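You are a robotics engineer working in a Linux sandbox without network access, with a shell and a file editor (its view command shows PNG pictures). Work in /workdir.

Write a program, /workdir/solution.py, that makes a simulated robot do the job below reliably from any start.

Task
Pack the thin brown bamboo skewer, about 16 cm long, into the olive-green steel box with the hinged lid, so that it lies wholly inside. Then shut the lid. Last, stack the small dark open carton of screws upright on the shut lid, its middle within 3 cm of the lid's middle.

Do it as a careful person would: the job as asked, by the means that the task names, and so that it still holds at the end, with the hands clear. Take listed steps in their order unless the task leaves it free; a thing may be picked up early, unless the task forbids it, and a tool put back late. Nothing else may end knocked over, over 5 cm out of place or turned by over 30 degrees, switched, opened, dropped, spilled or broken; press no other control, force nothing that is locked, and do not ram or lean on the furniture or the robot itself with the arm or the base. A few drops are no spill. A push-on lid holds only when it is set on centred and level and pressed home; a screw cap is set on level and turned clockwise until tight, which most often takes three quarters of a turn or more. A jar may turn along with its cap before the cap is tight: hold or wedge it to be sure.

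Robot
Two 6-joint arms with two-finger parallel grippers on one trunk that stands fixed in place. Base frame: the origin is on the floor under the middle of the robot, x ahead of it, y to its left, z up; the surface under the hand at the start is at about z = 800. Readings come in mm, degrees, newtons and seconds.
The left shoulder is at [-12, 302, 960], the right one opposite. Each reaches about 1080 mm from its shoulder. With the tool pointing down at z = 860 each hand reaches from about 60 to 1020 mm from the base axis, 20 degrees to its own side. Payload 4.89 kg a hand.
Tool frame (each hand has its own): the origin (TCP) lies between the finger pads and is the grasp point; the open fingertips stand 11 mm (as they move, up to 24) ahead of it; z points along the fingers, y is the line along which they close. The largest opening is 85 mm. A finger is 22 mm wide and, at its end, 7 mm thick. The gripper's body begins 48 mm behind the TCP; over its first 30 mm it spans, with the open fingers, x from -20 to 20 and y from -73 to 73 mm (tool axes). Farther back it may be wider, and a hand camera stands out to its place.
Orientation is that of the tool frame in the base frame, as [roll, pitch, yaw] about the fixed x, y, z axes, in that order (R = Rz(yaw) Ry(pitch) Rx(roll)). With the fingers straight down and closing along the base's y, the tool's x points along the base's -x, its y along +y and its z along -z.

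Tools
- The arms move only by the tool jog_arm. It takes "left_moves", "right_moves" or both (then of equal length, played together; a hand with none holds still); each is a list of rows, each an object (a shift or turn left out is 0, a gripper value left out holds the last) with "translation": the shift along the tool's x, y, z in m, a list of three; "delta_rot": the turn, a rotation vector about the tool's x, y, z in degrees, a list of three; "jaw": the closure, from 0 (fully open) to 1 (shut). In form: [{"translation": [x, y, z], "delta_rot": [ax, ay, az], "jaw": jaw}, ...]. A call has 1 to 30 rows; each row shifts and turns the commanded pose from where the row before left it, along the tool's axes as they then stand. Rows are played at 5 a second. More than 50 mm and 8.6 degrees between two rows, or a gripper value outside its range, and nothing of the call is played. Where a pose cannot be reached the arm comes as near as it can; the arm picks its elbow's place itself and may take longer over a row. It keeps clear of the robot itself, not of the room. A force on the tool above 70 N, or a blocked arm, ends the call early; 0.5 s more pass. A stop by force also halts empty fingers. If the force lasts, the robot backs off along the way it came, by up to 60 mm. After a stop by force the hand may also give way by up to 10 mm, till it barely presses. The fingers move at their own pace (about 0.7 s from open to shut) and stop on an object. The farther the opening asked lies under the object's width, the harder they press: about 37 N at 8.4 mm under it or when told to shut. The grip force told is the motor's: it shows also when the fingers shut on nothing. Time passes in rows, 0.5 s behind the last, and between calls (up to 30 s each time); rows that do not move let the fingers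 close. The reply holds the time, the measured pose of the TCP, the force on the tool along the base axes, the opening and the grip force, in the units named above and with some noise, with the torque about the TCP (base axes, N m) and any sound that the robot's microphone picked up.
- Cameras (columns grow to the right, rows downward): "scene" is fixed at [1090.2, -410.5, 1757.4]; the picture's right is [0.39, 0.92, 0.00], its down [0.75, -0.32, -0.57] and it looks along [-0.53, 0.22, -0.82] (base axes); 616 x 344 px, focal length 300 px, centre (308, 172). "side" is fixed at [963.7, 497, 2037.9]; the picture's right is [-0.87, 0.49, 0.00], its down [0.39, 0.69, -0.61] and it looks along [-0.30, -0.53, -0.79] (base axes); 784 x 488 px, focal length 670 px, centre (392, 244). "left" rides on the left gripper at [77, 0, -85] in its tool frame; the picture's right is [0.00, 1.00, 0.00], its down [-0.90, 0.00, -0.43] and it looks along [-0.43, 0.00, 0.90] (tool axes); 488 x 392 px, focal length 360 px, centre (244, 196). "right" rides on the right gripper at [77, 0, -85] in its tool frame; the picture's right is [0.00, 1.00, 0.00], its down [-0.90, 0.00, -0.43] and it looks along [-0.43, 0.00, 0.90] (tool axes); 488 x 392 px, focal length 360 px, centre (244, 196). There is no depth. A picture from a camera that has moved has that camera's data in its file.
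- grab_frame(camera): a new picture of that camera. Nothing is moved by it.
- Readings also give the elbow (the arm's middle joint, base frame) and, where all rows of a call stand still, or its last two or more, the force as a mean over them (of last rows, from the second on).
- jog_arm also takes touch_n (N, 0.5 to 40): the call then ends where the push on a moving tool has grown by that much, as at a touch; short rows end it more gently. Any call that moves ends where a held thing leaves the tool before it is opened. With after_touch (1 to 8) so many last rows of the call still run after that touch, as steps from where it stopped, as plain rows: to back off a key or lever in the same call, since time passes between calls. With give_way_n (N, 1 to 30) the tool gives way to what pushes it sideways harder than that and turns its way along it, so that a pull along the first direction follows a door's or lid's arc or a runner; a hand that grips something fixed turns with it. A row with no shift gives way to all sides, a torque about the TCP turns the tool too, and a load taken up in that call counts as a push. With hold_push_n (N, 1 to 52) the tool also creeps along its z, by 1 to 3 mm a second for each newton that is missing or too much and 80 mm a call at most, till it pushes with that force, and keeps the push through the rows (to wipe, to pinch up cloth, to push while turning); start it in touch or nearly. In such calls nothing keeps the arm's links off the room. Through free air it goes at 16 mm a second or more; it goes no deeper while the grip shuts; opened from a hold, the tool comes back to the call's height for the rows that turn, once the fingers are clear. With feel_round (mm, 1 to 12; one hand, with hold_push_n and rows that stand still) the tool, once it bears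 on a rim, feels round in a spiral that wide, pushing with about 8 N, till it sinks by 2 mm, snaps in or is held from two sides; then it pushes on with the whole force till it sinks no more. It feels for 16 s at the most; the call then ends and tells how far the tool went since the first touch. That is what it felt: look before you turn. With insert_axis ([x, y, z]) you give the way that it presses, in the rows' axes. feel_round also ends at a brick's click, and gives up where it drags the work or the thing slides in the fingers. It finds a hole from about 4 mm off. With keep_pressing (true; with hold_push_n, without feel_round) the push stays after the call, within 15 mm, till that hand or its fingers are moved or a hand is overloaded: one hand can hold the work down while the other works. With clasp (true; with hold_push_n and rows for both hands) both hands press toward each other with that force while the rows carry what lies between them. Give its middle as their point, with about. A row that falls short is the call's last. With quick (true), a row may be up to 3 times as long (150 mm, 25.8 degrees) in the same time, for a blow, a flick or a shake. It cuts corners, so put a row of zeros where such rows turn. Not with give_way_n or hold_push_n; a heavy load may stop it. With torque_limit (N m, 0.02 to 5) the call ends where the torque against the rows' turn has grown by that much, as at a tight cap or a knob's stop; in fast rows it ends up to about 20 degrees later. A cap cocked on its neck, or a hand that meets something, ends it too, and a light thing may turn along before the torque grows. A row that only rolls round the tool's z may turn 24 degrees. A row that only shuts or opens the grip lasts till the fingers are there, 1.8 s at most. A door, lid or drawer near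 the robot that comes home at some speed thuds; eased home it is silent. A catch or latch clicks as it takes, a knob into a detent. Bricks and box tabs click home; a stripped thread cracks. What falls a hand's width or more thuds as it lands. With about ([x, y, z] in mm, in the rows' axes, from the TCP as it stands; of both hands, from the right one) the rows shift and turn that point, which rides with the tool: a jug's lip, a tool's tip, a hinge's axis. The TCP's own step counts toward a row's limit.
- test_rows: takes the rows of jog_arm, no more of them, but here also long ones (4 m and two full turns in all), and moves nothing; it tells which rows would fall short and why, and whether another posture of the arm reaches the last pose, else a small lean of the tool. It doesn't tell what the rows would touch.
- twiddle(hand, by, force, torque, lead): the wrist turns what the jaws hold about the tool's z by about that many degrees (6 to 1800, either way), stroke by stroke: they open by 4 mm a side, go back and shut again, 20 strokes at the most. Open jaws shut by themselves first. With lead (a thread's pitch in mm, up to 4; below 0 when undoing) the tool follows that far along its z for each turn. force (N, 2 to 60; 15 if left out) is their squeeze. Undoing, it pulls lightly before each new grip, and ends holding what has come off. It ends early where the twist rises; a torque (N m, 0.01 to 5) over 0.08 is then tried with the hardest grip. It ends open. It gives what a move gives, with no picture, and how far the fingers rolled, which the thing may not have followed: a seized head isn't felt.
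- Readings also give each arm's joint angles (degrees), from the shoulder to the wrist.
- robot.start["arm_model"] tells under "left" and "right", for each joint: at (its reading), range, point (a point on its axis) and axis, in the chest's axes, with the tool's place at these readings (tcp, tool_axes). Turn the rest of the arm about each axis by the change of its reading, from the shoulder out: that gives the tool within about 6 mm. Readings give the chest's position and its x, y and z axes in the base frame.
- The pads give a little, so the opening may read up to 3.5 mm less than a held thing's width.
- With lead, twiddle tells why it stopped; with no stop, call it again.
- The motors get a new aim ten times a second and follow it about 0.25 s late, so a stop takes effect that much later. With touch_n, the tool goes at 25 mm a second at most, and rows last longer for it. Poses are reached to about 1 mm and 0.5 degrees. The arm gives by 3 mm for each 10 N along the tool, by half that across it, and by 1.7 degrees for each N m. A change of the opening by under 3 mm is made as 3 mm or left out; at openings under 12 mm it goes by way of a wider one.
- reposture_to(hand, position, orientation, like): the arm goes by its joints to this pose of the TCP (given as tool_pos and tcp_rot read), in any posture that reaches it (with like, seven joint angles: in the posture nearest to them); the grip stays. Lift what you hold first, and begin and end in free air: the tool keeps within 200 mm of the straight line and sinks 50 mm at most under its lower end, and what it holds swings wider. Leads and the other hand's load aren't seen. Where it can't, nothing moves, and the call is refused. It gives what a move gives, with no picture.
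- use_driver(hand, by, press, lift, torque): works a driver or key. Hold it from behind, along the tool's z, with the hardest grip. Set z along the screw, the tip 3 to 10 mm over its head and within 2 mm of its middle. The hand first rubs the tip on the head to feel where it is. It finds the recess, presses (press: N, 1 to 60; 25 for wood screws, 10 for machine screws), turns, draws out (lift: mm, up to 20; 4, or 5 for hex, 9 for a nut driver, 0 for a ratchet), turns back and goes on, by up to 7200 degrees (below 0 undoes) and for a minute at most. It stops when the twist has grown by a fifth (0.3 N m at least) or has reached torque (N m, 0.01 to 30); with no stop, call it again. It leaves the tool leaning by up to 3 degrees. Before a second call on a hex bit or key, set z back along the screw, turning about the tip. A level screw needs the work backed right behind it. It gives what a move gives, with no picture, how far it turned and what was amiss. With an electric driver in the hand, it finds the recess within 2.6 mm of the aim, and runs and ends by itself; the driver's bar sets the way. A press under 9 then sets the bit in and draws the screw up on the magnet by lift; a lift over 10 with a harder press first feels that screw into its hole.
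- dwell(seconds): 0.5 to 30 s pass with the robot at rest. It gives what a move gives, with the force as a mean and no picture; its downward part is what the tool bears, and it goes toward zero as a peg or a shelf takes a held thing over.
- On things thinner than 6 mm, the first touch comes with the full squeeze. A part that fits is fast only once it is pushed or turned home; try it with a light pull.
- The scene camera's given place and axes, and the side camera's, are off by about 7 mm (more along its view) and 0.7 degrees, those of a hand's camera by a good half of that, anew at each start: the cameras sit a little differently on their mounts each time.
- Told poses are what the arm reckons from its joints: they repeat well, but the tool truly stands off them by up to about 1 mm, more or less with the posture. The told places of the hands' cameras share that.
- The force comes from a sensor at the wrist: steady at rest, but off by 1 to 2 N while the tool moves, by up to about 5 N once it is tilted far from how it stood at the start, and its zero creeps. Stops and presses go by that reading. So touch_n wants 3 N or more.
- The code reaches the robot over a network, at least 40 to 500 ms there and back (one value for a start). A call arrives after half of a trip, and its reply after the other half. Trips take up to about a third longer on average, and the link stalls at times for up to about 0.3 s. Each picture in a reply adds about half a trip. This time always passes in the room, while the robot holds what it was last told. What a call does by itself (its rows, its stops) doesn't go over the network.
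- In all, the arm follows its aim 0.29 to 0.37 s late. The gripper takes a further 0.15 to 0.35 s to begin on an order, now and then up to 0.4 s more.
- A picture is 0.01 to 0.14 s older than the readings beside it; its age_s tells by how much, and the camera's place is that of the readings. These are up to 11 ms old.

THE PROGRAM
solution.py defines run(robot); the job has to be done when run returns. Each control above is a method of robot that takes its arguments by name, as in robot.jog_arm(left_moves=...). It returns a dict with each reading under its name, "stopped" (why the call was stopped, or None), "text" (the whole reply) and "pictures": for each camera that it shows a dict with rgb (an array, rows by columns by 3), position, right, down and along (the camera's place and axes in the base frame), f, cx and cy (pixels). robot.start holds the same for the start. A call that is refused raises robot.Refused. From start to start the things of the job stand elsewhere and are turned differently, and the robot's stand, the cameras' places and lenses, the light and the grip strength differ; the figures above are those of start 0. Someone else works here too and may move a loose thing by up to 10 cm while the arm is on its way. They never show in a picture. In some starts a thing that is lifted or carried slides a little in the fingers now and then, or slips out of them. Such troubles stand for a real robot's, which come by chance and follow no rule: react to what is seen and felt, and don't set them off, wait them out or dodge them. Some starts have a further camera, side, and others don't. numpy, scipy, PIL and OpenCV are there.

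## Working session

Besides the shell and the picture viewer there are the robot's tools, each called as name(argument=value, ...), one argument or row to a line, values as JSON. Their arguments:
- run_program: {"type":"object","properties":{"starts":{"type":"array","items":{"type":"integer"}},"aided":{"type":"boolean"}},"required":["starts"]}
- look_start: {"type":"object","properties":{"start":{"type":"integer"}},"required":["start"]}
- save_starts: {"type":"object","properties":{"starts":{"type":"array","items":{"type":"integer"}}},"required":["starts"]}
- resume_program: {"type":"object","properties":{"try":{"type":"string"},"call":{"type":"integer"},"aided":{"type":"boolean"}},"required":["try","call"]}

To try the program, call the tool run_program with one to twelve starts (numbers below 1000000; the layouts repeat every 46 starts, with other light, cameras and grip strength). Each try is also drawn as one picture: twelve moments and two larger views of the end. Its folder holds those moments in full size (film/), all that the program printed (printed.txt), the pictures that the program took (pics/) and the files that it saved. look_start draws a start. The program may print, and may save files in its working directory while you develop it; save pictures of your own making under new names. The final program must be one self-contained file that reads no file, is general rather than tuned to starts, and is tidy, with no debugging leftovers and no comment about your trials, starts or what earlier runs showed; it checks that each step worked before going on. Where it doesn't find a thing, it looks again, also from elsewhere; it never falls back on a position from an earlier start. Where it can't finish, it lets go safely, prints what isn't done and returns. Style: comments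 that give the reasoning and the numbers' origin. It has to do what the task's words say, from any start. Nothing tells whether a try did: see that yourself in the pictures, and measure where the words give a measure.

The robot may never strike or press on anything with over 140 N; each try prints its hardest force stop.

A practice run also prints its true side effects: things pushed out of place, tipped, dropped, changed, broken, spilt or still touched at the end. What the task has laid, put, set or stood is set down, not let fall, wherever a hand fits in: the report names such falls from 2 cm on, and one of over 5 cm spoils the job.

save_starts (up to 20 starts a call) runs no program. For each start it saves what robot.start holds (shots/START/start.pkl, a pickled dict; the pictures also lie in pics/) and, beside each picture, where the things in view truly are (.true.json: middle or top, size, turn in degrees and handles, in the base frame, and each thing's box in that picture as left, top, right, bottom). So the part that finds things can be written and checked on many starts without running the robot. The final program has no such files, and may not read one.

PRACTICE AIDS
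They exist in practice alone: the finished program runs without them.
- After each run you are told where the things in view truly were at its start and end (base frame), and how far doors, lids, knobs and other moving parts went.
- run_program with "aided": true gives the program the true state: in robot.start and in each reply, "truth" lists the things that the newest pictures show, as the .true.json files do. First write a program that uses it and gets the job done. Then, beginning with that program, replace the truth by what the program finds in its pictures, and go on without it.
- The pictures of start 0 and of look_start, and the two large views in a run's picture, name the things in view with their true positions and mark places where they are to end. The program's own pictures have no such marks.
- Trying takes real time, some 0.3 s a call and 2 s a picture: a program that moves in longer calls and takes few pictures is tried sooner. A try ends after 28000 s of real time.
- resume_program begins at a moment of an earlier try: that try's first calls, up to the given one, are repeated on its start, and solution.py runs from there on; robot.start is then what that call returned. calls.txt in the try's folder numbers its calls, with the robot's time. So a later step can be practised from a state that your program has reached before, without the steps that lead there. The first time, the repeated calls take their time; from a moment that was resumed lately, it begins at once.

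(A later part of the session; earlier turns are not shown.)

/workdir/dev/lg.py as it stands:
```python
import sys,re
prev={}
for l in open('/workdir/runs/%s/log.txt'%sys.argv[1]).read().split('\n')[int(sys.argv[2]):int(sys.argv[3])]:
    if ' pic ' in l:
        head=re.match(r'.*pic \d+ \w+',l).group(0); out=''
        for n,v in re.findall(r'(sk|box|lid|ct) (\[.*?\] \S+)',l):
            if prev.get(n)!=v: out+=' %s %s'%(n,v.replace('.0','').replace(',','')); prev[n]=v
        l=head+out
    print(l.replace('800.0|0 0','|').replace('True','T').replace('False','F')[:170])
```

run_program(
  starts=[23094,23237],
  aided=true,
)

```text
start 23094: the program ran to its end; ended at 135 s after 65 calls; force stops 0; side effects: none; picture: runs/040_start23094/film.png
truly, at the start (base frame, mm): long bamboo skewer middle [896.0, -134.0, 802.0], turned -51.0 degrees; steel battery box middle [445.0, 48.0, 842.0], turned 104.0 degrees; battery box lid middle [364.0, 29.0, 949.0], turned to 105.0 degrees (shut 0.0, open 105.0); box of wood screws middle [434.0, -147.0, 826.0], turned -90.0 degrees
truly, at the end (base frame, mm): long bamboo skewer middle [447.0, 52.0, 806.0], turned -75.0 degrees; steel battery box middle [447.0, 50.0, 842.0], turned 104.0 degrees; battery box lid middle [449.0, 50.0, 890.0], turned to -0.0 degrees (shut 0.0, open 105.0); box of wood screws middle [429.0, 47.0, 917.0], turned -76.0 degrees; anticlockwise spare propeller middle [430.0, -560.0, 803.0], turned -96.0 degrees; clockwise spare propeller middle [490.0, -560.0, 803.0], turned -78.0 degrees; marker pen middle [430.0, 760.0, 809.0], turned -80.0 degrees
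truly, parts that move: battery box lid turns from 0 (shut) to 105 (open) degrees: 105 at the start, -0 to 105 on the way, -0 at the end; front left motor turns from 0 (shut) to 360 (open) degrees: -0 at the start, -0 to -0 on the way, -0 at the end; flight camera turns from 0 (shut) to 50 (open) degrees: 17 at the start, 17 to 17 on the way, 17 at the end
Done: the skewer is packed, the lid shut and the carton stacked on it.

start 23237: the program ran to its end; ended at 187 s after 88 calls; force stops 0; side effects: none; picture: runs/040_start23237/film.png
truly, at the start (base frame, mm): long bamboo skewer middle [946.0, -84.0, 802.0], turned -51.0 degrees; steel battery box middle [601.0, 36.0, 842.0], turned 64.0 degrees; battery box lid middle [527.0, 73.0, 949.0], turned to 105.0 degrees (shut 0.0, open 105.0); box of wood screws middle [618.0, -205.0, 826.0], turned -90.0 degrees; flight battery middle [735.0, 250.0, 814.0], turned -90.0 degrees; blue battery plug middle [735.0, 122.0, 804.0], turned 0.0 degrees; red lead of the blue battery middle [746.0, 175.0, 804.0]
truly, at the end (base frame, mm): long bamboo skewer middle [602.0, 37.0, 806.0], turned -116.0 degrees; steel battery box middle [601.0, 36.0, 842.0], turned 64.0 degrees; battery box lid middle [603.0, 35.0, 890.0], turned to -0.0 degrees (shut 0.0, open 105.0); box of wood screws middle [586.0, 43.0, 917.0], turned -117.0 degrees; anticlockwise spare propeller middle [480.0, -510.0, 803.0], turned -96.0 degrees
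truly, parts that move: battery box lid turns from 0 (shut) to 105 (open) degrees: 105 at the start, -0 to 105 on the way, -0 at the end; front left motor turns from 0 (shut) to 360 (open) degrees: -0 at the start, -0 to -0 on the way, -0 at the end; rear left motor turns from 0 (shut) to 360 (open) degrees: 0 at the start, 0 to 0 on the way, 0 at the end; flight camera turns from 0 (shut) to 50 (open) degrees: 17 at the start, 17 to 17 on the way, 17 at the end; pitch stick turns from -26 (shut) to 26 (open) degrees: 0 at the start, 0 to 0 on the way, 0 at the end; quadcopter battery connector turns from -10 (shut) to 60 (open) degrees: -0 at the start, -0 to -0 on the way, -0 at the end
Done: the skewer is packed, the lid shut and the carton stacked on it.
```

```bash
cd /workdir/dev; cp final_v1.py ../solution.py; python3 lg.py 040_start23094 0 22 | cut -c1-150; python3 lg.py 040_start23237 0 24 | cut -c1-150
```

```text
6.1   pic 0 left sk [896 -134 802] -51 box [445 48 842] 104 lid [364 29 949] 105 ct [434 -147 826] -90
6.1 box (445.1 49.6 | 104.8) 1.00 105.00
10.3   pic 1 left
10.3 sticks [[(901.4 -135.2 | -49.5) 146 [T T]]]
10.3 take right (858.5 -85.1 824.8|180 0 130.5) (66.0 0.0 24.8|180 0 0.0)
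25.8   pic 2 right
25.8 last [[(896.4 -133.9 | -50.5) 150.00 [T F]]]
35.9 width 4.20
44.4   pic 3 right sk [437 80 1041] -75
44.4 refit (446.9 47.8 | 104.3) 0.98 105.00
53.7 touch (429.4 112.9 829.3|180 -0 104.2) (430.6 111.7 828.8|180 0 104.3)
62.9   pic 4 right sk [446 51 806] -76 box [445 49 842] 104
62.9 sticks [[(446.9 46.9 | -75.7) 152 [T T]]]
64.4   pic 5 right
64.4 box (445.4 48.9 | 103.7) 0.92 105.00
64.4 swing right [1 30 0 0]
67.5   pic 6 right
67.5 refit (448.1 50.7 | 103.8) 1.00 105.00
67.5    test every row is in reach
73.1 width 8.00 [0.3 1.3 0.2]
86.7 swung (485.4 59.9 930.5|-179 0 104.0) (485.1 58.9 932.5|180 0 103.7) [1.2 1.  1.5]
91.5   pic 7 right sk [447 52 806] -75 box [447 50 842] 104 lid [449 50 890] -0
5.5   pic 0 left sk [946 -84 802] -51 box [601 36 842] 64 lid [527 73 949] 105 ct [618 -205 826] -90
5.5 box (603.0 36.4 | 63.4) 0.85 105.00
9.2   pic 1 left
9.2 sticks [[(952.6 -86.6 | -50.9) 145 [T T]]]
11.9   pic 2 left
11.9 relay (760.0 0.0 | 60.0)
11.9 take left (914.5 -39.6 826.4|180 -18 -50.9) (-60.5 0.0 26.4|180 -18 0.0)
22.8   pic 3 left
22.8 last [[(936.7 -72.4 | -50.9) 119.00 [T F]]]
33.7 width 4.00
57.6 touch (729.8 -51.5 826.4|180 -18 59.8) (729.8 -52.4 826.4|180 -18 60.0)
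67.3   pic 4 left sk [760 0 802] 60
67.3 sticks [[(763.1 2.8 | 59.5) 145 [T T]]]
67.3 take left (729.7 -54.1 824.8|-180 0 -120.5) (66.0 0.0 24.8|180 0 0.0)
76.8   pic 5 left
76.8 last [[(760.3 -0.6 | 59.6) 145.00 [T F]]]
86.2 width 4.00
96.0   pic 6 left sk [617 66 1042] -116
96.0 refit (601.0 34.8 | 64.0) 1.00 105.00
105.3 touch (631.0 93.9 829.3|180 -0 63.7) (630.0 94.1 828.8|180 0 64.0)
114.0   pic 7 left sk [602 37 806] -116
114.0 sticks [[(600.9 33.5 | 63.4) 152 [T T]]]
115.7   pic 8 left
115.7 box (600.9 35.8 | 63.4) 1.00 105.00
```

```bash
cd /workdir && cmp solution.py dev/final_v1.py && echo same && wc solution.py && ls runs | tail -5
```

```text
same
 1394  8806 71840 solution.py
039_start23459
039_start23480
039_start23550
040_start23094
040_start23237
```

```bash
cd /workdir && sed -n 1,420p solution.py
```

```text
"""Pack the bamboo skewer into the olive steel box, shut the lid, stack the carton of screws on it.

Units are mm, degrees and newtons, in the robot's base frame unless said otherwise.
The file goes from geometry over seeing, arm model and planning to the job itself.
"""
import itertools
from typing import NamedTuple

import cv2
import numpy as np
from scipy.spatial.distance import cdist
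from scipy.spatial.transform import Rotation

# ----------------------------------------------------------------------------- shapes
X, Y, Z = np.eye(3)
TABLE_Z = 800.0            # given to within a little; every set-down ends by touch
REACH = ((250, 1100), (-750, 750))   # x and y range of the bench that the arms can serve

# Measured sizes of the things. Where they stand is always found in the pictures.
SKEWER_LENGTH, SKEWER_RADIUS = 154.0, 2.0

# Box frame: origin on the table under its middle, x along it, y toward the hinge.
BOX_HALF = np.array([100.0, 60.0, 42.5])
BOX_WALL, BOX_FLOOR = 3.0, 4.0
HINGE = np.array([0.0, 63.0, 86.0])
# Lid frame: origin on the hinge, the box's axes when shut. Open, it rests 105 degrees up.
LID_OPEN = 105.0
LID_MIDDLE, LID_HALF = np.array([0.0, -63.0, 2.5]), np.array([102.0, 62.0, 2.5])
LID_TOP = 91.0             # height of the shut lid's face over the table
OPEN_HEIGHT = 210.0        # of the open lid's edge
BAR = np.array([0.0, -103.0, 32.5])   # middle of the handle's bar
BAR_HALF_LENGTH, BAR_RADIUS = 48.0, 4.0

# The carton is widest half way up; above that it tapers to a pale cut rim.
CARTON_HALF = np.array([56.0, 36.0, 26.0])
RIM_HALF = np.array([47.0, 28.0])
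RIM = np.array([(x * RIM_HALF[0], y * RIM_HALF[1], 55.0) for x in (-1, 1) for y in (-1, 1)])

# From the robot's description.
FULL_OPENING = 85.0
PAD_HALF_WIDTH, PAD_THICKNESS = 11.0, 7.0
CAMERA_AT, CAMERA_TILT = np.array([77.0, 0.0, -85.0]), 25.5     # the hand's camera in the tool frame

CLUTTER_Z = TABLE_Z + 110  # other loose things on the bench stay under this
LOOKOUT_X = 760.0          # farther out, lamps and the like may hang over the bench
TRAVEL_STEP = 36.0         # mm a row, that is 180 mm a second
TRAVEL_MARGIN = 25.0       # covers the errors of the arm model (6 mm) and of seeing, and cut corners
RISE = 145.0               # lifts a thing from the bench over the clutter
TRIES = 20                 # for each of the three steps; a slippery thing may take many
SELF_MARGIN = 15.0         # the controller keeps an arm about this far from itself and the trunk,
ARM_MARGIN = 65.0          # and this far from the other arm


def tip_length(opening):
    """How far the fingertips stand ahead of the TCP: they swing on 57 mm links, 11 to 24.6 mm."""
    return np.sqrt(57.15 ** 2 - (opening / 2 - 5.2) ** 2) - 32.3


# ----------------------------------------------------------------------------- geometry
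def unit(v):
    return np.asarray(v, float) / np.linalg.norm(v)


def flat_distance(a, b):
    return np.linalg.norm((a - b)[:2])


def rot(axis, degrees):
    x, y, z = axis
    k = np.array([[0, -z, y], [z, 0, -x], [-y, x, 0]])
    a = np.radians(degrees)
    return np.eye(3) + np.sin(a) * k + (1 - np.cos(a)) * k @ k


def turn_between(a, b):
    """Rotation vector in degrees, about a's own axes, that turns a into b."""
    return Rotation.from_matrix(a.T @ b).as_rotvec(degrees=True)


def pointing_down(heading):
    """Tool axes with the fingers straight down and the tool's x (camera side) along heading."""
    x = unit([heading[0], heading[1], 0.0])
    return np.column_stack([x, np.cross(x, Z), -Z])


class Pose(NamedTuple):
    p: np.ndarray
    R: np.ndarray

    @classmethod
    def upright(cls, x, y, z, yaw):
        return cls(np.array([x, y, z], float), rot(Z, yaw))

    @property
    def yaw(self):
        return np.degrees(np.arctan2(self.R[1, 0], self.R[0, 0]))

    def at(self, local):
        return np.asarray(local, float) @ self.R.T + self.p

    def local(self, points):
        return (np.asarray(points, float) - self.p) @ self.R

    def __matmul__(self, other):
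        return Pose(self.at(other.p), self.R @ other.R)

    @property
    def inverse(self):
        return Pose(-self.p @ self.R, self.R.T)

    def turned(self, axis, degrees):
        return Pose(self.p, self.R @ rot(axis, degrees))

    def shifted(self, by):
        return Pose(self.p + by, self.R)

    def headed(self, yaw):
        """The same place and lean, turned about the vertical to this yaw."""
        return Pose(self.p, rot(Z, yaw - self.yaw) @ self.R)

    def toward(self, other, t):
        turn = Rotation.from_rotvec(turn_between(self.R, other.R) * t, degrees=True)
        return Pose(self.p + (other.p - self.p) * t, self.R @ turn.as_matrix())


def lattice(*axes):
    return np.array(list(itertools.product(*axes)), float)


def corners(middle, half):
    return middle + lattice((-1, 1), (-1, 1), (-1, 1)) * half


def both_ways(pose):
    return [pose, pose.turned(Z, 180)]


def lid_frame(box, angle):
    return Pose(box.at(HINGE), box.R @ rot(X, -angle))


def spun(points, yaws):
    """The points turned about z by each of the yaws: an array yaws x points x 3."""
    return np.stack([points @ rot(Z, yaw).T for yaw in yaws])


# ----------------------------------------------------------------------------- seeing
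def ramp(value, zero, one):
    return np.clip((value - zero) / (one - zero), 0, 1)


def bench_white(rgb):
    """Colour of the white bench in this picture: the brighter half of its nearly grey pixels."""
    px = rgb[::4, ::4].reshape(-1, 3) + 1.0
    grey = px[(px.max(1) < 1.45 * px.min(1)) & (px.mean(1) > 60)]
    if len(grey) < 100:
        return np.full(3, 190.0)
    return np.median(grey[grey.mean(1) >= np.median(grey.mean(1))], axis=0)


class View:
    """One picture with its camera, and maps of the colours that matter."""

    def __init__(self, picture, shift=np.zeros(3), blockers=()):
        """shift corrects the camera's place; blockers are convex solids in front of the lens."""
        self.camera = Pose(np.asarray(picture["position"], float) + shift,
                           np.column_stack([picture[k] for k in ("right", "down", "along")]))
        self.f, self.centre = picture["f"], np.array([picture["cx"], picture["cy"]]) - 0.5
        rgb = cv2.GaussianBlur(np.asarray(picture["rgb"], np.float32), (0, 0), 0.7)
        # Dividing by the bench's white takes out exposure and colour cast.
        rgb = ((rgb + 4) / (bench_white(rgb) + 4)).astype(np.float32)
        self.light = np.ascontiguousarray(rgb[..., 1])
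        red, blue = np.log(rgb[..., 0] / self.light), np.log(rgb[..., 2] / self.light)
        # In log ratios to green, (red, blue) is about (-0.04, -0.25) for the olive paint,
        # (0.25, -0.4) for bamboo and the wooden floor, and (0, 0) for all grey things.
        self.olive = (ramp(blue, -0.04, -0.14) * ramp(red, 0.12, 0.05) * ramp(red, -0.22, -0.14)
                      * ramp(self.light, 0.9, 0.75))
        # In deep shadow, as on the box's inner walls, the ratios are mere grain.
        self.brown = np.clip(np.minimum(red, -0.8 * blue), 0, 0.3) * ramp(self.light, 0.06, 0.16)
        self.dark = ramp(self.light, 0.8, 0.5)
        self.grey = ramp(np.hypot(red, blue), 0.2, 0.1)
        self.free = np.ones(self.light.shape, np.float32)
        for solid in blockers:
            self.mask(solid)

    def mask(self, solid):
        cv2.fillConvexPoly(self.free, cv2.convexHull(np.int32(self.project(solid))), 0)

    def project(self, points):
        c = self.camera.local(points)
        return self.centre + self.f * c[..., :2] / np.maximum(c[..., 2:], 1.0)

    def pixels(self, image, uv):
        """Bilinear values of image at the pixel places uv; 0 outside the picture."""
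        flat = np.clip(uv, -10, 10000).reshape(-1, 2).astype(np.float32)
        rows = np.resize(flat, (len(flat) // 1000 + 1, 1000, 2))    # remap wants a 2-d block
        values = cv2.remap(np.float32(image), rows, None, cv2.INTER_LINEAR)
        return values.ravel()[:len(flat)].reshape(uv.shape[:-1])

    def sample(self, image, points):
        return self.pixels(image, self.project(points))

    def sees(self, points):
        return self.sample(self.free, points) > 0.99

    def bare(self, points):
        """Whether all the points show as white bench, if need be in shadow."""
        return self.sample(self.free * self.grey * (self.light > 0.55), points).min() > 0.6


def outline(view, solids):
    """Points on the visible silhouette of the convex solids, and its outward picture normals."""
    flat = [view.project(s).astype(np.float32) for s in solids]
    hulls = [cv2.convexHull(uv, returnPoints=False).ravel() for uv in flat]
    points, normals = [np.zeros((0, 3))], [np.zeros((0, 2))]
    for k, (solid, uv, hull) in enumerate(zip(solids, flat, hulls)):
        others = [flat[m][hulls[m]] for m in range(len(solids)) if m != k]
        for i, j in zip(hull, np.roll(hull, -1)):
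            count = min(int(np.linalg.norm(uv[j] - uv[i]) / 5), 60)      # a point in 5 pixels
            if count < 2:
                continue
            normal = unit([uv[j, 1] - uv[i, 1], uv[i, 0] - uv[j, 0]])
            normal *= np.sign(normal @ (uv[i] - uv.mean(0)))
            edge = np.linspace(solid[i], solid[j], count + 2)[1:-1]
            beyond = view.project(edge) + 3 * normal
            keep = view.pixels(view.free, beyond) * view.pixels(view.free, beyond - 6 * normal) > 0.99
            for other in others:
                keep &= [cv2.pointPolygonTest(other, tuple(b), False) < 0 for b in beyond]
            points.append(edge[keep])
            normals.append(np.tile(normal, (keep.sum(), 1)))
    return np.vstack(points), np.vstack(normals)


def step_edge(view, image):
    """Edge measure: how much higher image is just inside the outline than just outside it."""
    return lambda uv, normals, gap: view.pixels(image, uv - gap * normals) - view.pixels(image, uv + gap * normals)


def rim_edge(view):
    """Edge measure: how much lighter it is on the outline, which may be a thin line, than inside it."""
    def measure(uv, normals, gap):
        line = np.max([view.pixels(view.light, uv + k * (gap - 1) * normals) for k in (-1, -0.5, 0, 0.5, 1)], axis=0)
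        return line - view.pixels(view.light, uv - (1.3 * gap + 2) * normals)
    return measure


def contrast(view, edge, points, normals, gap):
    """The edge measure at each point of an outline, taken gap pixels wide; 0 where it is hidden."""
    uv = view.project(points)
    seen = view.pixels(view.free, uv + gap * normals) * view.pixels(view.free, uv - gap * normals)
    return seen * edge(uv, normals, gap)


def fit_outline(view, edge, shape, pose, span, enough):
    """Slide and turn an upright thing by up to about span till its outline lies on edges.

    shape(pose) gives its convex solids; a contrast over enough counts no more. Returns the pose,
    and the contrast and place in the thing's frame of each point of the outline.
    """
    step = span / 4
    per_mm = view.f / max(view.camera.local(np.vstack(shape(pose)))[:, 2].mean(), 50.0)
    for reach in (4, 2, 2, 2, 2, 2):
        points, normals = outline(view, shape(pose))
        if len(points) < 12:
            return pose, np.zeros(0), np.zeros((0, 3))
        gap = np.clip(0.8 * step * per_mm, 1.2, 8)       # wide enough to bridge a step of the search
        ticks = np.arange(-reach, reach + 1) * step
        yaws = np.degrees(ticks / np.linalg.norm((points - pose.p)[:, :2], axis=1).max())
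        shifts = lattice(ticks, ticks, [0])
        moved = spun(points - pose.p, yaws)[:, None] + (pose.p + shifts)[None, :, None]
        # Each direction of edge gets about the same say, or one long edge would outvote two short ones.
        weights = 1 / (8 + ((normals @ normals.T) ** 4).sum(1))
        score = np.clip(contrast(view, edge, moved, normals, gap), -0.1, enough) @ weights
        i, j = np.unravel_index(score.argmax(), score.shape)
        pose = Pose(pose.p + shifts[j], rot(Z, yaws[i]) @ pose.R)
        step /= 2
    points, normals = outline(view, shape(pose))
    return pose, contrast(view, edge, points, normals, 1 + 1.6 * per_mm), pose.local(points)


def finger_solids(tool, opening):
    """All that the two fingers may hide from the hand's camera, with 4 mm to spare."""
    inner, tip = opening / 2 - 4, tip_length(opening) + 4
    pad = lattice((-PAD_HALF_WIDTH - 4, PAD_HALF_WIDTH + 4), (inner, inner + PAD_THICKNESS + 12), (tip - 25, tip))
    finger = np.vstack([pad, lattice((-20, 20), (inner - 12, 75), (-45,))])
    return [tool.at(finger * [1, sign, 1]) for sign in (-1, 1)]


def camera_shift(picture, tool, opening):
    """Error of the hand camera's told place, in tool axes, from where the open finger pads show.

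    The mount is off by some 4 mm, as much as the play of the grasps. Returns the shift and the
    share of the pads' outline that was found.
    """
    view = View(picture)
    # Three edges of each pad stand out against the background: across the tip, along the tip and
    # down the far side. The tip is rounded, so it shows about 2 mm short.
    half, tip = opening / 2, tip_length(opening) - 2
    edges = [((9.5, half + 1.5, tip), (9.5, half + 5.5, tip), 10), ((7, half, tip), (-7, half, tip), 10),
             ((-PAD_HALF_WIDTH, half, tip - 3), (-PAD_HALF_WIDTH, half, tip - 26), 14)]
    points, normals = [], []
    for (a, b, count), mirror in itertools.product(edges, ([1, -1, 1], [1, 1, 1])):
        points.append(tool.at(np.linspace(a, b, count) * mirror))
        (u0, v0), (u1, v1) = view.project(points[-1][[0, -1]])
        normals.append(np.tile(unit([v1 - v0, u0 - u1]) * np.sign(b[1] - a[1] or -1) * mirror[1], (count, 1)))
    points, normals = np.vstack(points), np.vstack(normals)
    edge, shift = step_edge(view, -view.light), np.zeros(3)
    # While the steps are coarse, any clear edge counts in full; the last ones climb to its steepest place.
    for step, reach, enough in ((1.5, 7, 0.25), (0.7, 2, 0.25), (0.35, 3, 1.0), (0.17, 3, 1.0)):
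        ticks = np.arange(-reach, reach + 1) * step
        shifts = shift + lattice(ticks, ticks, ticks)
        found = contrast(view, edge, points - (shifts @ tool.R.T)[:, None], normals, 1 + 2 * step)
        best = np.clip(found, -0.1, enough).mean(1).argmax()
        shift = shifts[best]
    return shift, np.mean(found[best] > 0.1)


def agreed(views, image_of, points):
    """Mean of image_of(view) at the points over the views that show them; 0 where none does."""
    seen = sum(v.sees(points).astype(float) for v in views)
    return sum(v.sample(image_of(v) * v.free, points) for v in views) / np.maximum(seen, 1)


def best_places(score_at, seeds, yaws, apart, least):
    """Up to four distinct poses that score_at(places, yaw) rates over least, best first."""
    score = np.array([score_at(seeds, yaw) for yaw in yaws]) if len(seeds) else np.zeros(0)
    found = []
    while len(found) < 4 and score.size and score.max() > least:
        i, j = np.unravel_index(score.argmax(), score.shape)
        found.append(Pose.upright(*seeds[j], yaws[i]))
        alike = np.cos(np.radians(yaws - yaws[i])) > np.cos(np.radians(apart[1]))
        score[np.outer(alike, np.linalg.norm(seeds - seeds[j], axis=1) < apart[0])] = 0
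    return found


def bench_grid(step, z):
    return lattice(np.arange(*REACH[0], step), np.arange(*REACH[1], step), [z])


def box_solids(box, angle):
    return [box.at(corners(Z * BOX_HALF[2], BOX_HALF)),
            lid_frame(box, angle).at(corners(LID_MIDDLE, LID_HALF))]


def guess_box(views, angle):
    """Rough poses of the box, best first: where its body and lid would be olive in all views."""
    body = lattice((-92, -46, 0, 46, 92), (-52, 0, 52), (8, 45, 80))
    plate = LID_MIDDLE + lattice((-92, -46, 0, 46, 92), (-52, -20, 20, 50), (0,))
    model = np.vstack([body, lid_frame(Pose(np.zeros(3), np.eye(3)), angle).at(plate)])
    grid = bench_grid(10, TABLE_Z)
    core = agreed(views, lambda v: v.olive, grid[:, None] + lattice((-25, 25), (-25, 25), (30, 60))).mean(1)
    seeds = grid[core > max(0.25, 0.6 * core.max())]

    def score_at(places, yaw):
        return agreed(views, lambda v: v.olive, places[:, None] + model @ rot(Z, yaw).T).mean(1)

    return best_places(score_at, seeds, np.arange(0, 360, 6), (150, 60), 0.3)


class BoxFit(NamedTuple):
    pose: Pose
    lid_angle: float
    support: float      # the share of the outline that shows as an edge, at the ends or the sides if less there


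def fit_box(view, box, angle, span):
    """Fit the box, known to about span and with its lid at angle, to a near view."""
    # Olive parts it from the floor; darkness from the bench where glare washes the colour out.
    edge = step_edge(view, 0.6 * view.olive + 0.8 * np.clip(1 - view.light, 0, 0.7))
    box, found, local = fit_outline(view, edge, lambda pose: box_solids(pose, angle), box, span, 0.5)
    # Ends and sides count apart: the sides alone would fit a box that was slid lengthwise.
    ends = np.abs(local[:, 0]) > BOX_HALF[0] - 0.1
    shares = [ramp(found[part], 0.06, 0.2).mean() for part, least in ((ends, 20), (~ends, 8)) if part.sum() >= least]
    return BoxFit(box, angle, min(shares) if len(found) >= 30 else 0.0)


def lid_stands(view, box):
    """Whether it is olive where an open lid would jut out past the shut box, on either long side."""
    shut = cv2.convexHull(np.float32(view.project(np.vstack(box_solids(box, 0)))))
    for way in both_ways(box):
        plate = lid_frame(way, LID_OPEN).at(LID_MIDDLE + lattice(np.arange(-95, 96, 10), np.arange(-55, 56, 10), [0]))
        beyond = view.sees(plate) & [cv2.pointPolygonTest(shut, tuple(uv), True) < -4 for uv in view.project(plate)]
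        if beyond.any() and view.sample(view.olive, plate[beyond]).mean() > 0.3:
            return True
    return False


def fit_box_and_lid(view, box):
    """Fits for a box that is known only roughly, and whose lid may be open or shut."""
    wide, shut = (fit_box(view, box, angle, 24) for angle in (LID_OPEN, 0.0))
    # The body of the open box has nearly the outline of the shut one, so that alone proves nothing.
    fits = [wide] if lid_stands(view, shut.pose) else [wide, shut]
    if 0.25 < wide.support < 0.85:
        # Near upright the hinge's friction holds the lid, so it needn't be at its stop.
        others = (fit_box(view, box, angle, 24) for angle in LID_OPEN - np.arange(4, 17, 4))
        fits += [fit for fit in others if fit.support > wide.support + 0.15]
    return fits


def guess_carton(views, z=TABLE_Z):
    """Rough poses of dark grey things of the carton's size with bare bench round them, best first."""
    inside = lattice((-42, -14, 14, 42), (-22, 0, 22), (10, 40))
    around = np.vstack([lattice((-45, -15, 15, 45), (-50, 50), (0,)), lattice((-70, 70), (-25, 0, 25), (0,))])
    grid = bench_grid(8, z)
    core = agreed(views, lambda v: v.dark * v.grey, grid[:, None] + lattice((-12, 12), (-12, 12), (10, 40)))
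    seeds = grid[core.mean(1) > 0.55]

    def score_at(places, yaw):
        turned = rot(Z, yaw).T
        full = agreed(views, lambda v: v.dark * v.grey, places[:, None] + inside @ turned).mean(1)
        # The thing itself hides the bench behind it, so one view that shows it bare is enough.
        bare = np.max([v.sample(1 - v.dark * v.grey, places[:, None] + around @ turned) for v in views], axis=0)
        return full * bare.mean(1) ** 2

    return best_places(score_at, seeds, np.arange(0, 180, 15), (70, 180), 0.3)


def fit_carton(view, carton, span):
    """The carton's pose from its pale rim round the dark inside, and the share found of the worst side."""
    carton, found, local = fit_outline(view, rim_edge(view), lambda pose: [pose.at(RIM)], carton, span, 0.35)
```

```bash
cd /workdir && sed -n 420,900p solution.py
```

```text
    carton, found, local = fit_outline(view, rim_edge(view), lambda pose: [pose.at(RIM)], carton, span, 0.35)
    # Just inside the rim it is dark all round, under half the bench's light. Ragged dark things have
    # edges everywhere too, but the bench shows through them.
    inside = lattice(np.arange(-44, 45, 2), np.arange(-25, 26, 2), [RIM[0, 2]])
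    border = inside[np.any(np.abs(inside[:, :2]) > RIM_HALF - 5, axis=1)]
    if np.percentile(view.sample(view.light, carton.at(border)), 90) > 0.62:
        return carton, 0.0
    sides = [sign * local[:, k] > RIM_HALF[k] - 0.1 for k in (0, 1) for sign in (-1, 1)]
    return carton, min(np.mean(found[side] > 0.08) if side.sum() >= 4 else 0.0 for side in sides)


class Stick(NamedTuple):
    """A straight brown stretch: its two ends, and for each whether it was seen to end there."""
    ends: np.ndarray
    closed: tuple

    @property
    def length(self):
        return np.linalg.norm(self.ends[1] - self.ends[0])

    def misfit(self):
        """How unlike the whole skewer it is, in mm. The point tapers out of sight, by 8 mm as a rule."""
        return abs(self.length - (SKEWER_LENGTH - 8)) + 16 * self.closed.count(False)

    @property
    def middle(self):
        return self.ends.mean(0)

    @property
    def direction(self):
        return unit(self.ends[1] - self.ends[0])

    @property
    def pose(self):
        """Its frame on the bench."""
        return Pose.upright(*self.middle[:2], TABLE_Z, np.degrees(np.arctan2(*self.direction[1::-1])))


def trace_stick(view, start, direction):
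    """Follow a thin, level brown line that passes near start."""
    along, across = np.arange(-200.0, 201.0), np.arange(-6, 6.1, 0.5)
    for _ in range(3):
        sideways = np.cross(Z, direction)
        strip = start + along[:, None, None] * direction + across[:, None] * sideways
        brown = view.sample(view.brown, strip)
        flank = np.maximum(brown[:, :3].mean(1), brown[:, -3:].mean(1))
        ridge = np.maximum(brown - flank[:, None], 0)
        seen = view.sees(strip[:, 8:17]).all(1)
        height = ridge[:, 6:19].max(1) * seen
        level = np.percentile(height[np.abs(along) < 25], 75)
        if level < 0.04:
            return None
        # Glare may break the line for a few mm; longer gaps end it.
        on = cv2.morphologyEx(np.uint8(height > 0.35 * level)[:, None], cv2.MORPH_CLOSE, np.ones((9, 1))).ravel()
        runs = np.split(np.flatnonzero(on), np.flatnonzero(np.diff(np.flatnonzero(on)) > 1) + 1)
        run = max(runs, key=lambda r: np.sum(np.abs(along[r]) < 40))
        if len(run) < 25:
            return None
        weight = ridge[run] ** 2
        offset = weight @ across / (weight.sum(1) + 1e-9)
        slope, intercept = np.polyfit(along[run], offset, 1, w=height[run] + 1e-6)
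        ends = np.array([start + s * direction + (intercept + slope * s) * sideways for s in along[run[[0, -1]]]])
        start, direction = ends.mean(0), unit(ends[1] - ends[0])
    if np.percentile(np.abs(offset - intercept - slope * along[run]), 85) > 1.2:
        return None                                        # bent like a wire
    if np.median(flank[run]) > 0.1:
        return None                                        # a joint or grain of the wooden floor
    closed = (bool(seen[max(run[0] - 6, 0)]), bool(seen[min(run[-1] + 6, len(along) - 1)]))
    return Stick(ends, closed)


def find_sticks(view, z, centre, radius):
    """Thin straight brown lines at height z within radius of centre, the skewer's length first."""
    ticks = np.arange(-radius, radius, 1.5)
    plane = np.stack(np.broadcast_arrays(centre[0] + ticks[:, None], centre[1] + ticks, z), -1)
    brown = view.sample(view.brown * view.free, plane)
    # A top-hat 13 mm wide keeps thin lines and drops wide brown things such as the floor.
    thin = cv2.morphologyEx(brown, cv2.MORPH_TOPHAT, cv2.getStructuringElement(cv2.MORPH_ELLIPSE, (9, 9)))
    count, labels, stats, _ = cv2.connectedComponentsWithStats(np.uint8(thin > 0.05))
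    sticks = []
    for k in range(1, count):
        if np.hypot(*stats[k, 2:4]) * 1.5 < 30:
            continue
        points = plane[labels == k]
        direction = np.linalg.svd(points - points.mean(0), full_matrices=False)[2][0]
        stick = trace_stick(view, points.mean(0), direction)
        if stick and 50 < stick.length < SKEWER_LENGTH + 20:
            sticks.append(stick)
    return sorted(sticks, key=Stick.misfit)


# ----------------------------------------------------------------------------- arm model
# Moving parts are rows of balls (x, y, z, radius); an obstacle is a function that gives the
# distance of points from it.
def beads(a, b, radius):
    count = int(1.5 * np.linalg.norm(np.subtract(b, a)) / radius) + 2
    return np.column_stack([np.linspace(a, b, count), np.full(count, radius)])


def carried(balls, pose):
    return np.column_stack([pose.at(balls[:, :3]), balls[:, 3]])


def hand_balls(opening):
    """Palm, camera, cable block and finger linkages in the tool frame."""
    tip, half = tip_length(opening), opening / 2
    parts = [beads((0, 0, -88), (0, 0, -160), 38), beads((83, 0, -99), (45, 0, -130), 26),
             beads((-60, 0, -150), (-30, 0, -150), 25)]
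    for x, sign in lattice((-7, 7), (-1, 1)):
        line = np.array([(x, half + 3, tip - 4), (x, half + 8, tip - 30), (x, half + 26, tip - 51),
                         (x, 55 + half / 6, -63 - half / 2)]) * [1, sign, 1]
        parts += [beads(a, b, 4.5) for a, b in zip(line, line[1:])]
    return np.vstack(parts)


def block(pose, middle, half):
    def distance(points):
        beyond = np.abs(pose.local(points) - middle) - half
        return np.linalg.norm(np.maximum(beyond, 0), axis=1) + np.minimum(beyond.max(1), 0)
    return distance


def cloud(balls):
    return lambda points: (cdist(points, balls[:, :3]) - balls[:, 3]).min(1)


def below(z):
    return lambda points: points[:, 2] - z


def lid_obstacles(box, angle):
    lid = lid_frame(box, angle)
    return [block(lid, LID_MIDDLE, LID_HALF),
            block(lid, BAR - 14 * Z, [BAR_HALF_LENGTH, BAR_RADIUS, 14 + BAR_RADIUS])]   # bar and its legs


class Chain:
    """Kinematics of one arm, from the joint axes that the robot tells."""

    def __init__(self, start, side):
        model = start["arm_model"][side]
        chest = Pose(np.array(start["chest position"], float), np.array(start["chest axes"]).T)
        self.real = [i for i, (low, high) in enumerate(model["range"]) if high > low]
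        self.home = np.array(model["at"])[self.real]
        self.points = chest.at(np.array(model["point"])[self.real])
        self.axes = [unit(chest.R @ model["axis"][i]) for i in self.real]
        axes = Rotation.from_matrix(chest.R @ np.array(model["tool_axes"]).T).as_matrix()
        self.tool, self.base = Pose(chest.at(model["tcp"]), axes), self.points[0]
        self.limits = np.array(model["range"])[self.real] + [6, -6]
        self.limits[1, 0] = -40      # leaning back farther, the elbow would come near the trunk
        self.limits[2, 0] = 16       # so bent, the elbow keeps more reach in hand than the model errs
        self.limits[4] = 30, 150     # the wrist stays well away from its singular postures

    def forward(self, joints):
        """The tool's pose, and a point and the axis of each joint."""
        link, points, axes = Pose(np.zeros(3), np.eye(3)), [], []
        for point, axis, change in zip(self.points, self.axes, joints - self.home):
            points.append(link.at(point))
            axes.append(link.R @ axis)
            turn = rot(axis, change)
            link = Pose(link.at(point - turn @ point), link.R @ turn)
        return Pose(link.at(self.tool.p), link.R @ self.tool.R), np.array(points), np.array(axes)

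    def solve(self, goal, near=None):
        """Joints for the goal, found on from near or else in the starting posture; None if out of reach."""
        joints = self.home.copy() if near is None else near.copy()
        if near is None:
            bearing = [np.degrees(np.arctan2(*(pose.p - self.base)[1::-1])) for pose in (self.tool, goal)]
            joints[0] += (bearing[1] - bearing[0]) * self.axes[0][2]
            tool, _, axes = self.forward(joints)
            joints[5] += tool.R @ turn_between(tool.R, goal.R) @ axes[5]
        for _ in range(25):
            tool, points, axes = self.forward(joints)
            # A radian counts as 200 mm, the length of the hand.
            error = np.r_[goal.p - tool.p, 200 * tool.R @ np.radians(turn_between(tool.R, goal.R))]
            if np.abs(error).max() < 0.3:
                if near is None:
                    joints[5] = (joints[5] + 180) % 360 - 180
                return joints if np.all((joints > self.limits[:, 0]) & (joints < self.limits[:, 1])) else None
            jacobian = np.column_stack([np.cross(axes, tool.p - points), 200 * axes])
            step = np.degrees(jacobian @ np.linalg.solve(jacobian.T @ jacobian + 50 * np.eye(6), error))
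            joints += step * min(1, 30 / np.abs(step).max())
            joints[2] = max(joints[2], 2)
        return None

    def balls(self, joints, hand):
        """Balls of the column and upper arm, of the forearm, and of the wrist with the given hand."""
        tool, points, axes = self.forward(joints)
        elbow = points[2] + axes[1] * ((points[1] - points[2]) @ axes[1])
        flange = points[5] - 100 * tool.R[:, 2]
        upper = [beads(self.base - 150 * Z, self.base, 65), beads(self.base, points[1], 62),
                 beads(points[1], elbow, 52), beads(elbow, points[2], 58)]
        wrist = [beads(points[3], points[4], 44), beads(points[4], flange, 44), beads(flange, points[5], 42)]
        return np.vstack(upper), beads(points[2], points[3], 42), np.vstack(wrist + [carried(hand, tool)])

    def room(self, joints, hand, obstacles):
        """Distances of the arm, but for its shoulder, from each of the obstacles and from itself."""
        upper, forearm, end = self.balls(joints, hand)
        links = np.vstack([upper[np.linalg.norm(upper[:, :3] - self.base, axis=1) > 250], forearm])
        # The straighter the arm, the farther its elbow sinks if the model errs by 4 mm in reach.
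        nearness = np.clip(1 - np.linalg.norm(links[:, :3] - forearm[0, :3], axis=1) / 450, 0, 1)
        links[:, 3] += nearness * 4 / np.tan(np.radians(max(joints[2], 10) / 2))
        moving = np.vstack([links, end])
        return np.array([*((obstacle(moving[:, :3]) - moving[:, 3]).min() for obstacle in obstacles),
                         (cloud(upper)(end[:, :3]) - end[:, 3]).min() - SELF_MARGIN,
                         (cloud(forearm)(end[-len(hand):, :3]) - hand[:, 3]).min()])

    def can_follow(self, poses, hand, obstacles, margin, joints=None):
        """Whether the arm reaches the poses one after the other, with margin of room all the way."""
        for pose, least in zip(poses, np.broadcast_to(margin, (len(poses), len(obstacles) + 2))):
            joints = self.solve(pose, joints)
            if joints is None or np.any(self.room(joints, hand, obstacles) < least):
                return False
        return True

    def route(self, joints, start, goal, hand, obstacles):
        """A way through free air: straight, else over the top, drawn in to keep in reach. None if there is none."""
        end = self.solve(goal)
        if end is None:
            return None
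        # The way keeps TRAVEL_MARGIN from each obstacle. Where an end has less, it has to gain room as it
        # leaves that end sideways, since the arm cuts corners.
        ends = [(pose.p, self.room(q, hand, obstacles) - 4) for pose, q in ((start, joints), (goal, end))]
        gain = np.r_[np.full(len(obstacles), 0.15), 0, 0]
        # The hand turns the way round that it would if the joints ran straight, so the wrist never
        # winds past its stop. Its lean changes evenly, so what is level at both ends stays level.
        turns = [start.headed(0).toward(goal.headed(0), t).headed(self.forward(joints + t * (end - joints))[0].yaw).R
                 for t in np.linspace(0, 1, 13)[1:-1]]
        for height, inward in ((0, 0), (190, 0), (270, 0), (270, 90), (340, 0), (340, 170), (0, 170)):
            up, down = (self.lifted(pose, max(TABLE_Z + height - pose.p[2], 0), inward) for pose in (start, goal))
            across = [Pose(p, R) for p, R in zip(np.linspace(up.p, down.p, 13)[1:-1], turns)]
            path = spaced([start, up, *across, down, goal], TRAVEL_STEP)
            margins = [room + np.outer([flat_distance(pose.p, p) for pose in path], gain) for p, room in ends]
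            if self.can_follow(path, hand, obstacles, np.minimum(np.minimum(*margins), TRAVEL_MARGIN), joints):
                return path
        return None

    def lifted(self, pose, up, inward=0.0):
        return pose.shifted(up * Z + inward * unit((self.base - pose.p) * [1, 1, 0]))


def spaced(poses, step):
    """Evenly spaced poses along the given ones, without the first: at most step mm and 7 degrees apart."""
    lengths = [max(np.linalg.norm(b.p - a.p) / step, np.linalg.norm(turn_between(a.R, b.R)) / 7, 1e-6)
               for a, b in zip(poses, poses[1:])]
    marks = np.r_[0, np.cumsum(lengths)]
    places = np.interp(np.linspace(0, marks[-1], int(marks[-1]) + 2)[1:], marks, np.arange(len(poses)))
    legs = np.minimum(places.astype(int), len(poses) - 2)
    return [poses[leg].toward(poses[leg + 1], place - leg) for leg, place in zip(legs, places)]


# ----------------------------------------------------------------------------- moving
class Setback(Exception):
    """A step went wrong in a way that looking again and trying anew may mend."""


class Hand:
    """One arm with its gripper and camera. Moves start from the measured pose, so errors don't add up."""

    def __init__(self, robot, side):
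        self.robot, self.side = robot, side
        self.chain = Chain(robot.start, side)
        self.note(robot.start)
        self.load = None            # balls of what it holds, in the tool frame
        self.shifts, self.weights = [np.zeros(3)], [0.01]      # estimates of the camera's mounting error
        self.start_view = self.view_of(robot.start)

    def note(self, reply):
        read = {key: np.array(reply[f"{self.side}_{key}"], float)
                for key in ("tool_pos", "tcp_rot", "joint angles", "force", "grip_width")}
        self.pose = Pose(read["tool_pos"], Rotation.from_euler("xyz", read["tcp_rot"], degrees=True).as_matrix())
        self.joints, self.force = read["joint angles"][self.chain.real], read["force"]
        self.opening = float(read["grip_width"])

    def balls(self, opening=None):
        own = hand_balls(self.opening if opening is None else opening)
        return own if self.load is None else np.vstack([own, self.load])

    def view_of(self, reply):
        picture = reply["pictures"][self.side]
        if self.opening > FULL_OPENING - 2:
            shift, support = camera_shift(picture, self.pose, self.opening)
            self.shifts.append(shift)
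            self.weights.append(support ** 10)      # pads seen against something dark hardly count
        shift = np.average(self.shifts, axis=0, weights=self.weights)
        return View(picture, self.pose.R @ shift, finger_solids(self.pose, self.opening))

    def look(self):
        return self.view_of(self.robot.grab_frame(camera=self.side))

    def play(self, rows, **guard):
        """Play rows; returns why they were stopped, or None."""
        for first in range(0, len(rows), 30):
            try:
                reply = self.robot.jog_arm(**{f"{self.side}_moves": rows[first:first + 30]}, **guard)
            except self.robot.Refused as refusal:
                raise Setback(f"a move was refused ({refusal})") from refusal
            self.note(reply)
            if reply["stopped"] and "left the tool" in reply["stopped"]:
                raise Setback("what the hand held has slipped out")
            if reply["stopped"]:
                return reply["stopped"]
        return None

    def rows(self, poses):
        return [{"translation": (a.local(b.p) / 1000).tolist(), "delta_rot": turn_between(a.R, b.R).tolist()}
                for a, b in zip([self.pose, *poses], poses)]

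    def can_reach(self, poses):
        """The controller's own word on up to 30 poses; nothing moves."""
        return "would fall short" not in self.robot.test_rows(**{f"{self.side}_moves": self.rows(poses)})["text"]

    def follow(self, poses, opening=None, **guard):
        jaw = {} if opening is None else {"jaw": 1 - opening / FULL_OPENING}
        return self.play([{**row, **jaw} for row in self.rows(poses)], **guard)

    def go(self, poses, opening=None):
        """Follow the poses through free air and make sure that the last one is reached."""
        stopped = self.follow(poses, opening)
        if stopped or np.linalg.norm(self.pose.p - poses[-1].p) > 12:
            raise Setback(f"the {self.side} arm fell short of its goal ({stopped or 'out of reach'})")

    def line(self, *goals, step=20, opening=None):
        self.go(spaced([self.pose, *goals], step), opening)

    def probe(self, goal, touch=4, step=4.0):
        """Go straight toward goal; True if the hand touched something on the way."""
        return bool(self.follow(spaced([self.pose, goal], step), touch_n=touch))

    def bear_down(self, depth, push):
        """Lower the hand by up to depth, till it presses on something with push. True if it does."""
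        free, goal = self.force[2], self.pose.shifted(-depth * Z)
        for _ in range(4):
            if not self.probe(goal, 3, step=2.5):       # slowly: the stop comes late, and steel doesn't give
                return False
            # At a touch the hand eases off again, and the sensor's noise may feign one.
            for _ in range(5):
                if self.force[2] - free > push:
                    return True
                self.follow([self.pose.shifted(-0.7 * Z)])
        return False

    def grip(self, opening):
        self.play([{"jaw": 1 - opening / FULL_OPENING}])

    def closed_on(self, width):
        """Whether the fingers have just met a thing of that width."""
        return abs(self.opening - width) < 0.3 * width ** 0.5 + 1.5     # pads give, and card more so

    def holds(self, width):
        """Whether it is still there, if only by a narrower part after sliding."""
        return self.opening > 0.45 * width


# ----------------------------------------------------------------------------- grips
class Cargo(NamedTuple):
    """A thing to carry. Its frame stands on its underside, with x along its length."""
    name: str
    width: float        # between the pads
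    opening: float      # of the fingers as they come and go
    put_rises: tuple    # heights over its place, best first, from which the hand looks before it sinks
    peep: float         # a ray this far back from the tool's z is clear of fingers and load
    balls: np.ndarray   # its bulk, for planning
    grips: list         # (cost, tool pose in the thing's frame)


def grip_at(point, pitch, pads):
    """Tool pose that has its own point pads at point, closing across x, the camera's side raised by pitch."""
    axes = pointing_down(X) @ rot(Y, pitch)
    return Pose(np.asarray(point, float) - axes @ pads, axes)


# The very tips take the skewer: an upright hand with their whole width, a pitched one with their lower
# corner. Loose film may lie under its middle 110 mm and would be pinched along, so they keep to an end.
SKEWER = Cargo("skewer", 2 * SKEWER_RADIUS, 18.0, (235, 150), 12.0,
               beads((-SKEWER_LENGTH / 2, 0, 6), (SKEWER_LENGTH / 2, 0, 6), 6),
               [(pitch - 2 * end, grip_at((end * (62 if pitch else 66), 0, SKEWER_RADIUS), pitch,
                                          (-9 if pitch else 0, 0, tip_length(4) - SKEWER_RADIUS)))
                for pitch, end in lattice((0, 9, 18, 27), (-1, 1))])
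# 30 mm up, the pads cover the carton's widest part, and their slim ends fit beside the lid's handle.
CARTON = Cargo("carton", 2 * CARTON_HALF[1], FULL_OPENING, (100, 65), 3.0,
               beads((-25, 0, 30), (25, 0, 30), 38),
               [(abs(pitch) + 0.5 * abs(along) + 3 * (height - 30), grip_at((along, 0, height), pitch, (0, 0, 0)))
                for pitch, along, height in lattice((0, -12, 12, 24), (0, 20), (30, 35))])

# The carton's middle goes this far toward the hinge from the box's, so that a finger, opened by
# 4 mm, fits between it and the handle. 30 mm are allowed, less 5 for the error of seeing.
STACK_OFFSET, STACK_TOLERANCE = 17.0, 25.0
HANDLE_OPENING = 20.0      # leaves 6 mm to the bar on each side, and as much to the lid


def handle_grip(box, angle, side, open_lean, shut_lean, pitch):
    """Tool pose on the handle's bar with the lid at angle, the tips 10 mm past the bar's middle.

    The bar rolls between the pads, so the hand only has to lean back enough to clear the open lid.
    """
    lean = shut_lean + (open_lean - shut_lean) * angle / LID_OPEN
    axes = box.R @ rot(X, -lean) @ pointing_down(side * X) @ rot(Y, pitch)
    return Pose(lid_frame(box, angle).at(BAR) - 14 * axes[:, 2], axes)


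def lookout(above, goal, peep):
    """The pose above a goal on the box, slid along it till an end of the box shows on the camera's ray at peep."""
    eye, ray = goal.local(above.at(CAMERA_AT)), goal.R.T @ above.R @ rot(Y, -peep) @ Z
    seen = eye[0] - eye[2] * ray[0] / ray[2]
    return above.shifted((np.copysign(BOX_HALF[0], seen) - seen) * goal.R[:, 0])


# ----------------------------------------------------------------------------- the job
class Job:
    def __init__(self, robot):
        self.robot = robot
        self.hands = [Hand(robot, side) for side in ("right", "left")]
        self.active = None          # the hand that moved last
        self.parked = []
        self.start_views = [hand.start_view for hand in self.hands] + [
            View(picture) for camera, picture in robot.start["pictures"].items() if camera in ("scene", "side")]
        self.box, self.lid_angle = None, LID_OPEN
        self.last_seen = {}         # name of a cargo: pose where it was last seen or let go
        self.cargo, self.taken_at = None, None      # what is being carried, and the tool's pose at its grasp
        self.tried = []             # (hand, pose) of each grasp begun so far
        self.setbacks = 0           # in the present step

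    # ------------------------------------------------------------------------- getting about
    @staticmethod
    def rest_pose(hand):
        """High up beside the robot, where the arm hides nothing and leaves the other one room."""
        outward = np.sign(hand.chain.base[1])
        rest = Pose(hand.chain.base + [340, 200 * outward, 270], pointing_down((-1, -0.6 * outward)))
        return rest if hand.load is None else Pose(rest.p, hand.pose.headed(rest.yaw).R)

    def robot_obstacles(self, hand):
        other = next(h for h in self.hands if h is not hand)
        joints = other.chain.solve(self.rest_pose(other))
        resting = other.chain.balls(other.joints if joints is None else joints, other.balls())
        trunk = block(Pose(np.zeros(3), np.eye(3)), 0, [45 + SELF_MARGIN, 45 + SELF_MARGIN, 2000])
        return [trunk, cloud(np.vstack(resting) + [0, 0, 0, ARM_MARGIN])]

    def box_obstacles(self):
        if self.box is None:        # it may be anywhere
            return [below(TABLE_Z + OPEN_HEIGHT)]
        return [block(self.box, Z * BOX_HALF[2], BOX_HALF), *lid_obstacles(self.box, self.lid_angle)]

    def obstacles(self, hand):
        return self.robot_obstacles(hand) + self.box_obstacles()

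    def route(self, hand, goal, opening, start=None, load=None):
        """A way through free air to goal, from the hand's pose or from start; None if there is none."""
        joints = hand.joints if start is None else hand.chain.solve(start)
        balls = hand.balls(opening) if load is None else np.vstack([hand_balls(opening), load])
        if joints is None or not hand.chain.can_follow([goal], balls, self.obstacles(hand), 5):
            return None
        obstacles = self.obstacles(hand) + [below(CLUTTER_Z)]
        # If it can, the way also clears the box wherever someone may have slid it meanwhile.
        height = OPEN_HEIGHT if self.lid_angle else LID_TOP + BAR[2]
        slid = [block(self.box, 0, [BOX_HALF[0] + 100, BOX_HALF[1] + 160, height])] if self.box else []
        for others in (obstacles + slid, obstacles):
            path = hand.chain.route(joints, hand.pose if start is None else start, goal, balls, others)
            if path:
                return path
        return None

    def park(self, hand):
        if hand not in self.parked:
            path = self.route(hand, self.rest_pose(hand), hand.opening)
            if path is None:
                raise Setback(f"the {hand.side} arm has no free way to its rest")
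            hand.go(path)
            self.parked.append(hand)

    def travel(self, hand, path, opening=None):
        """Take the other arm out of the way, then go."""
        self.park(next(h for h in self.hands if h is not hand))
        self.active, self.parked = hand, [h for h in self.parked if h is not hand]
        hand.go(path, opening)

    def change_cost(self, hand):
        return 0 if self.active in (hand, None) else 1

    def retry_cost(self, hand, pose):
        """How often a grasp like this has been begun before; then another one is the better bet."""
```

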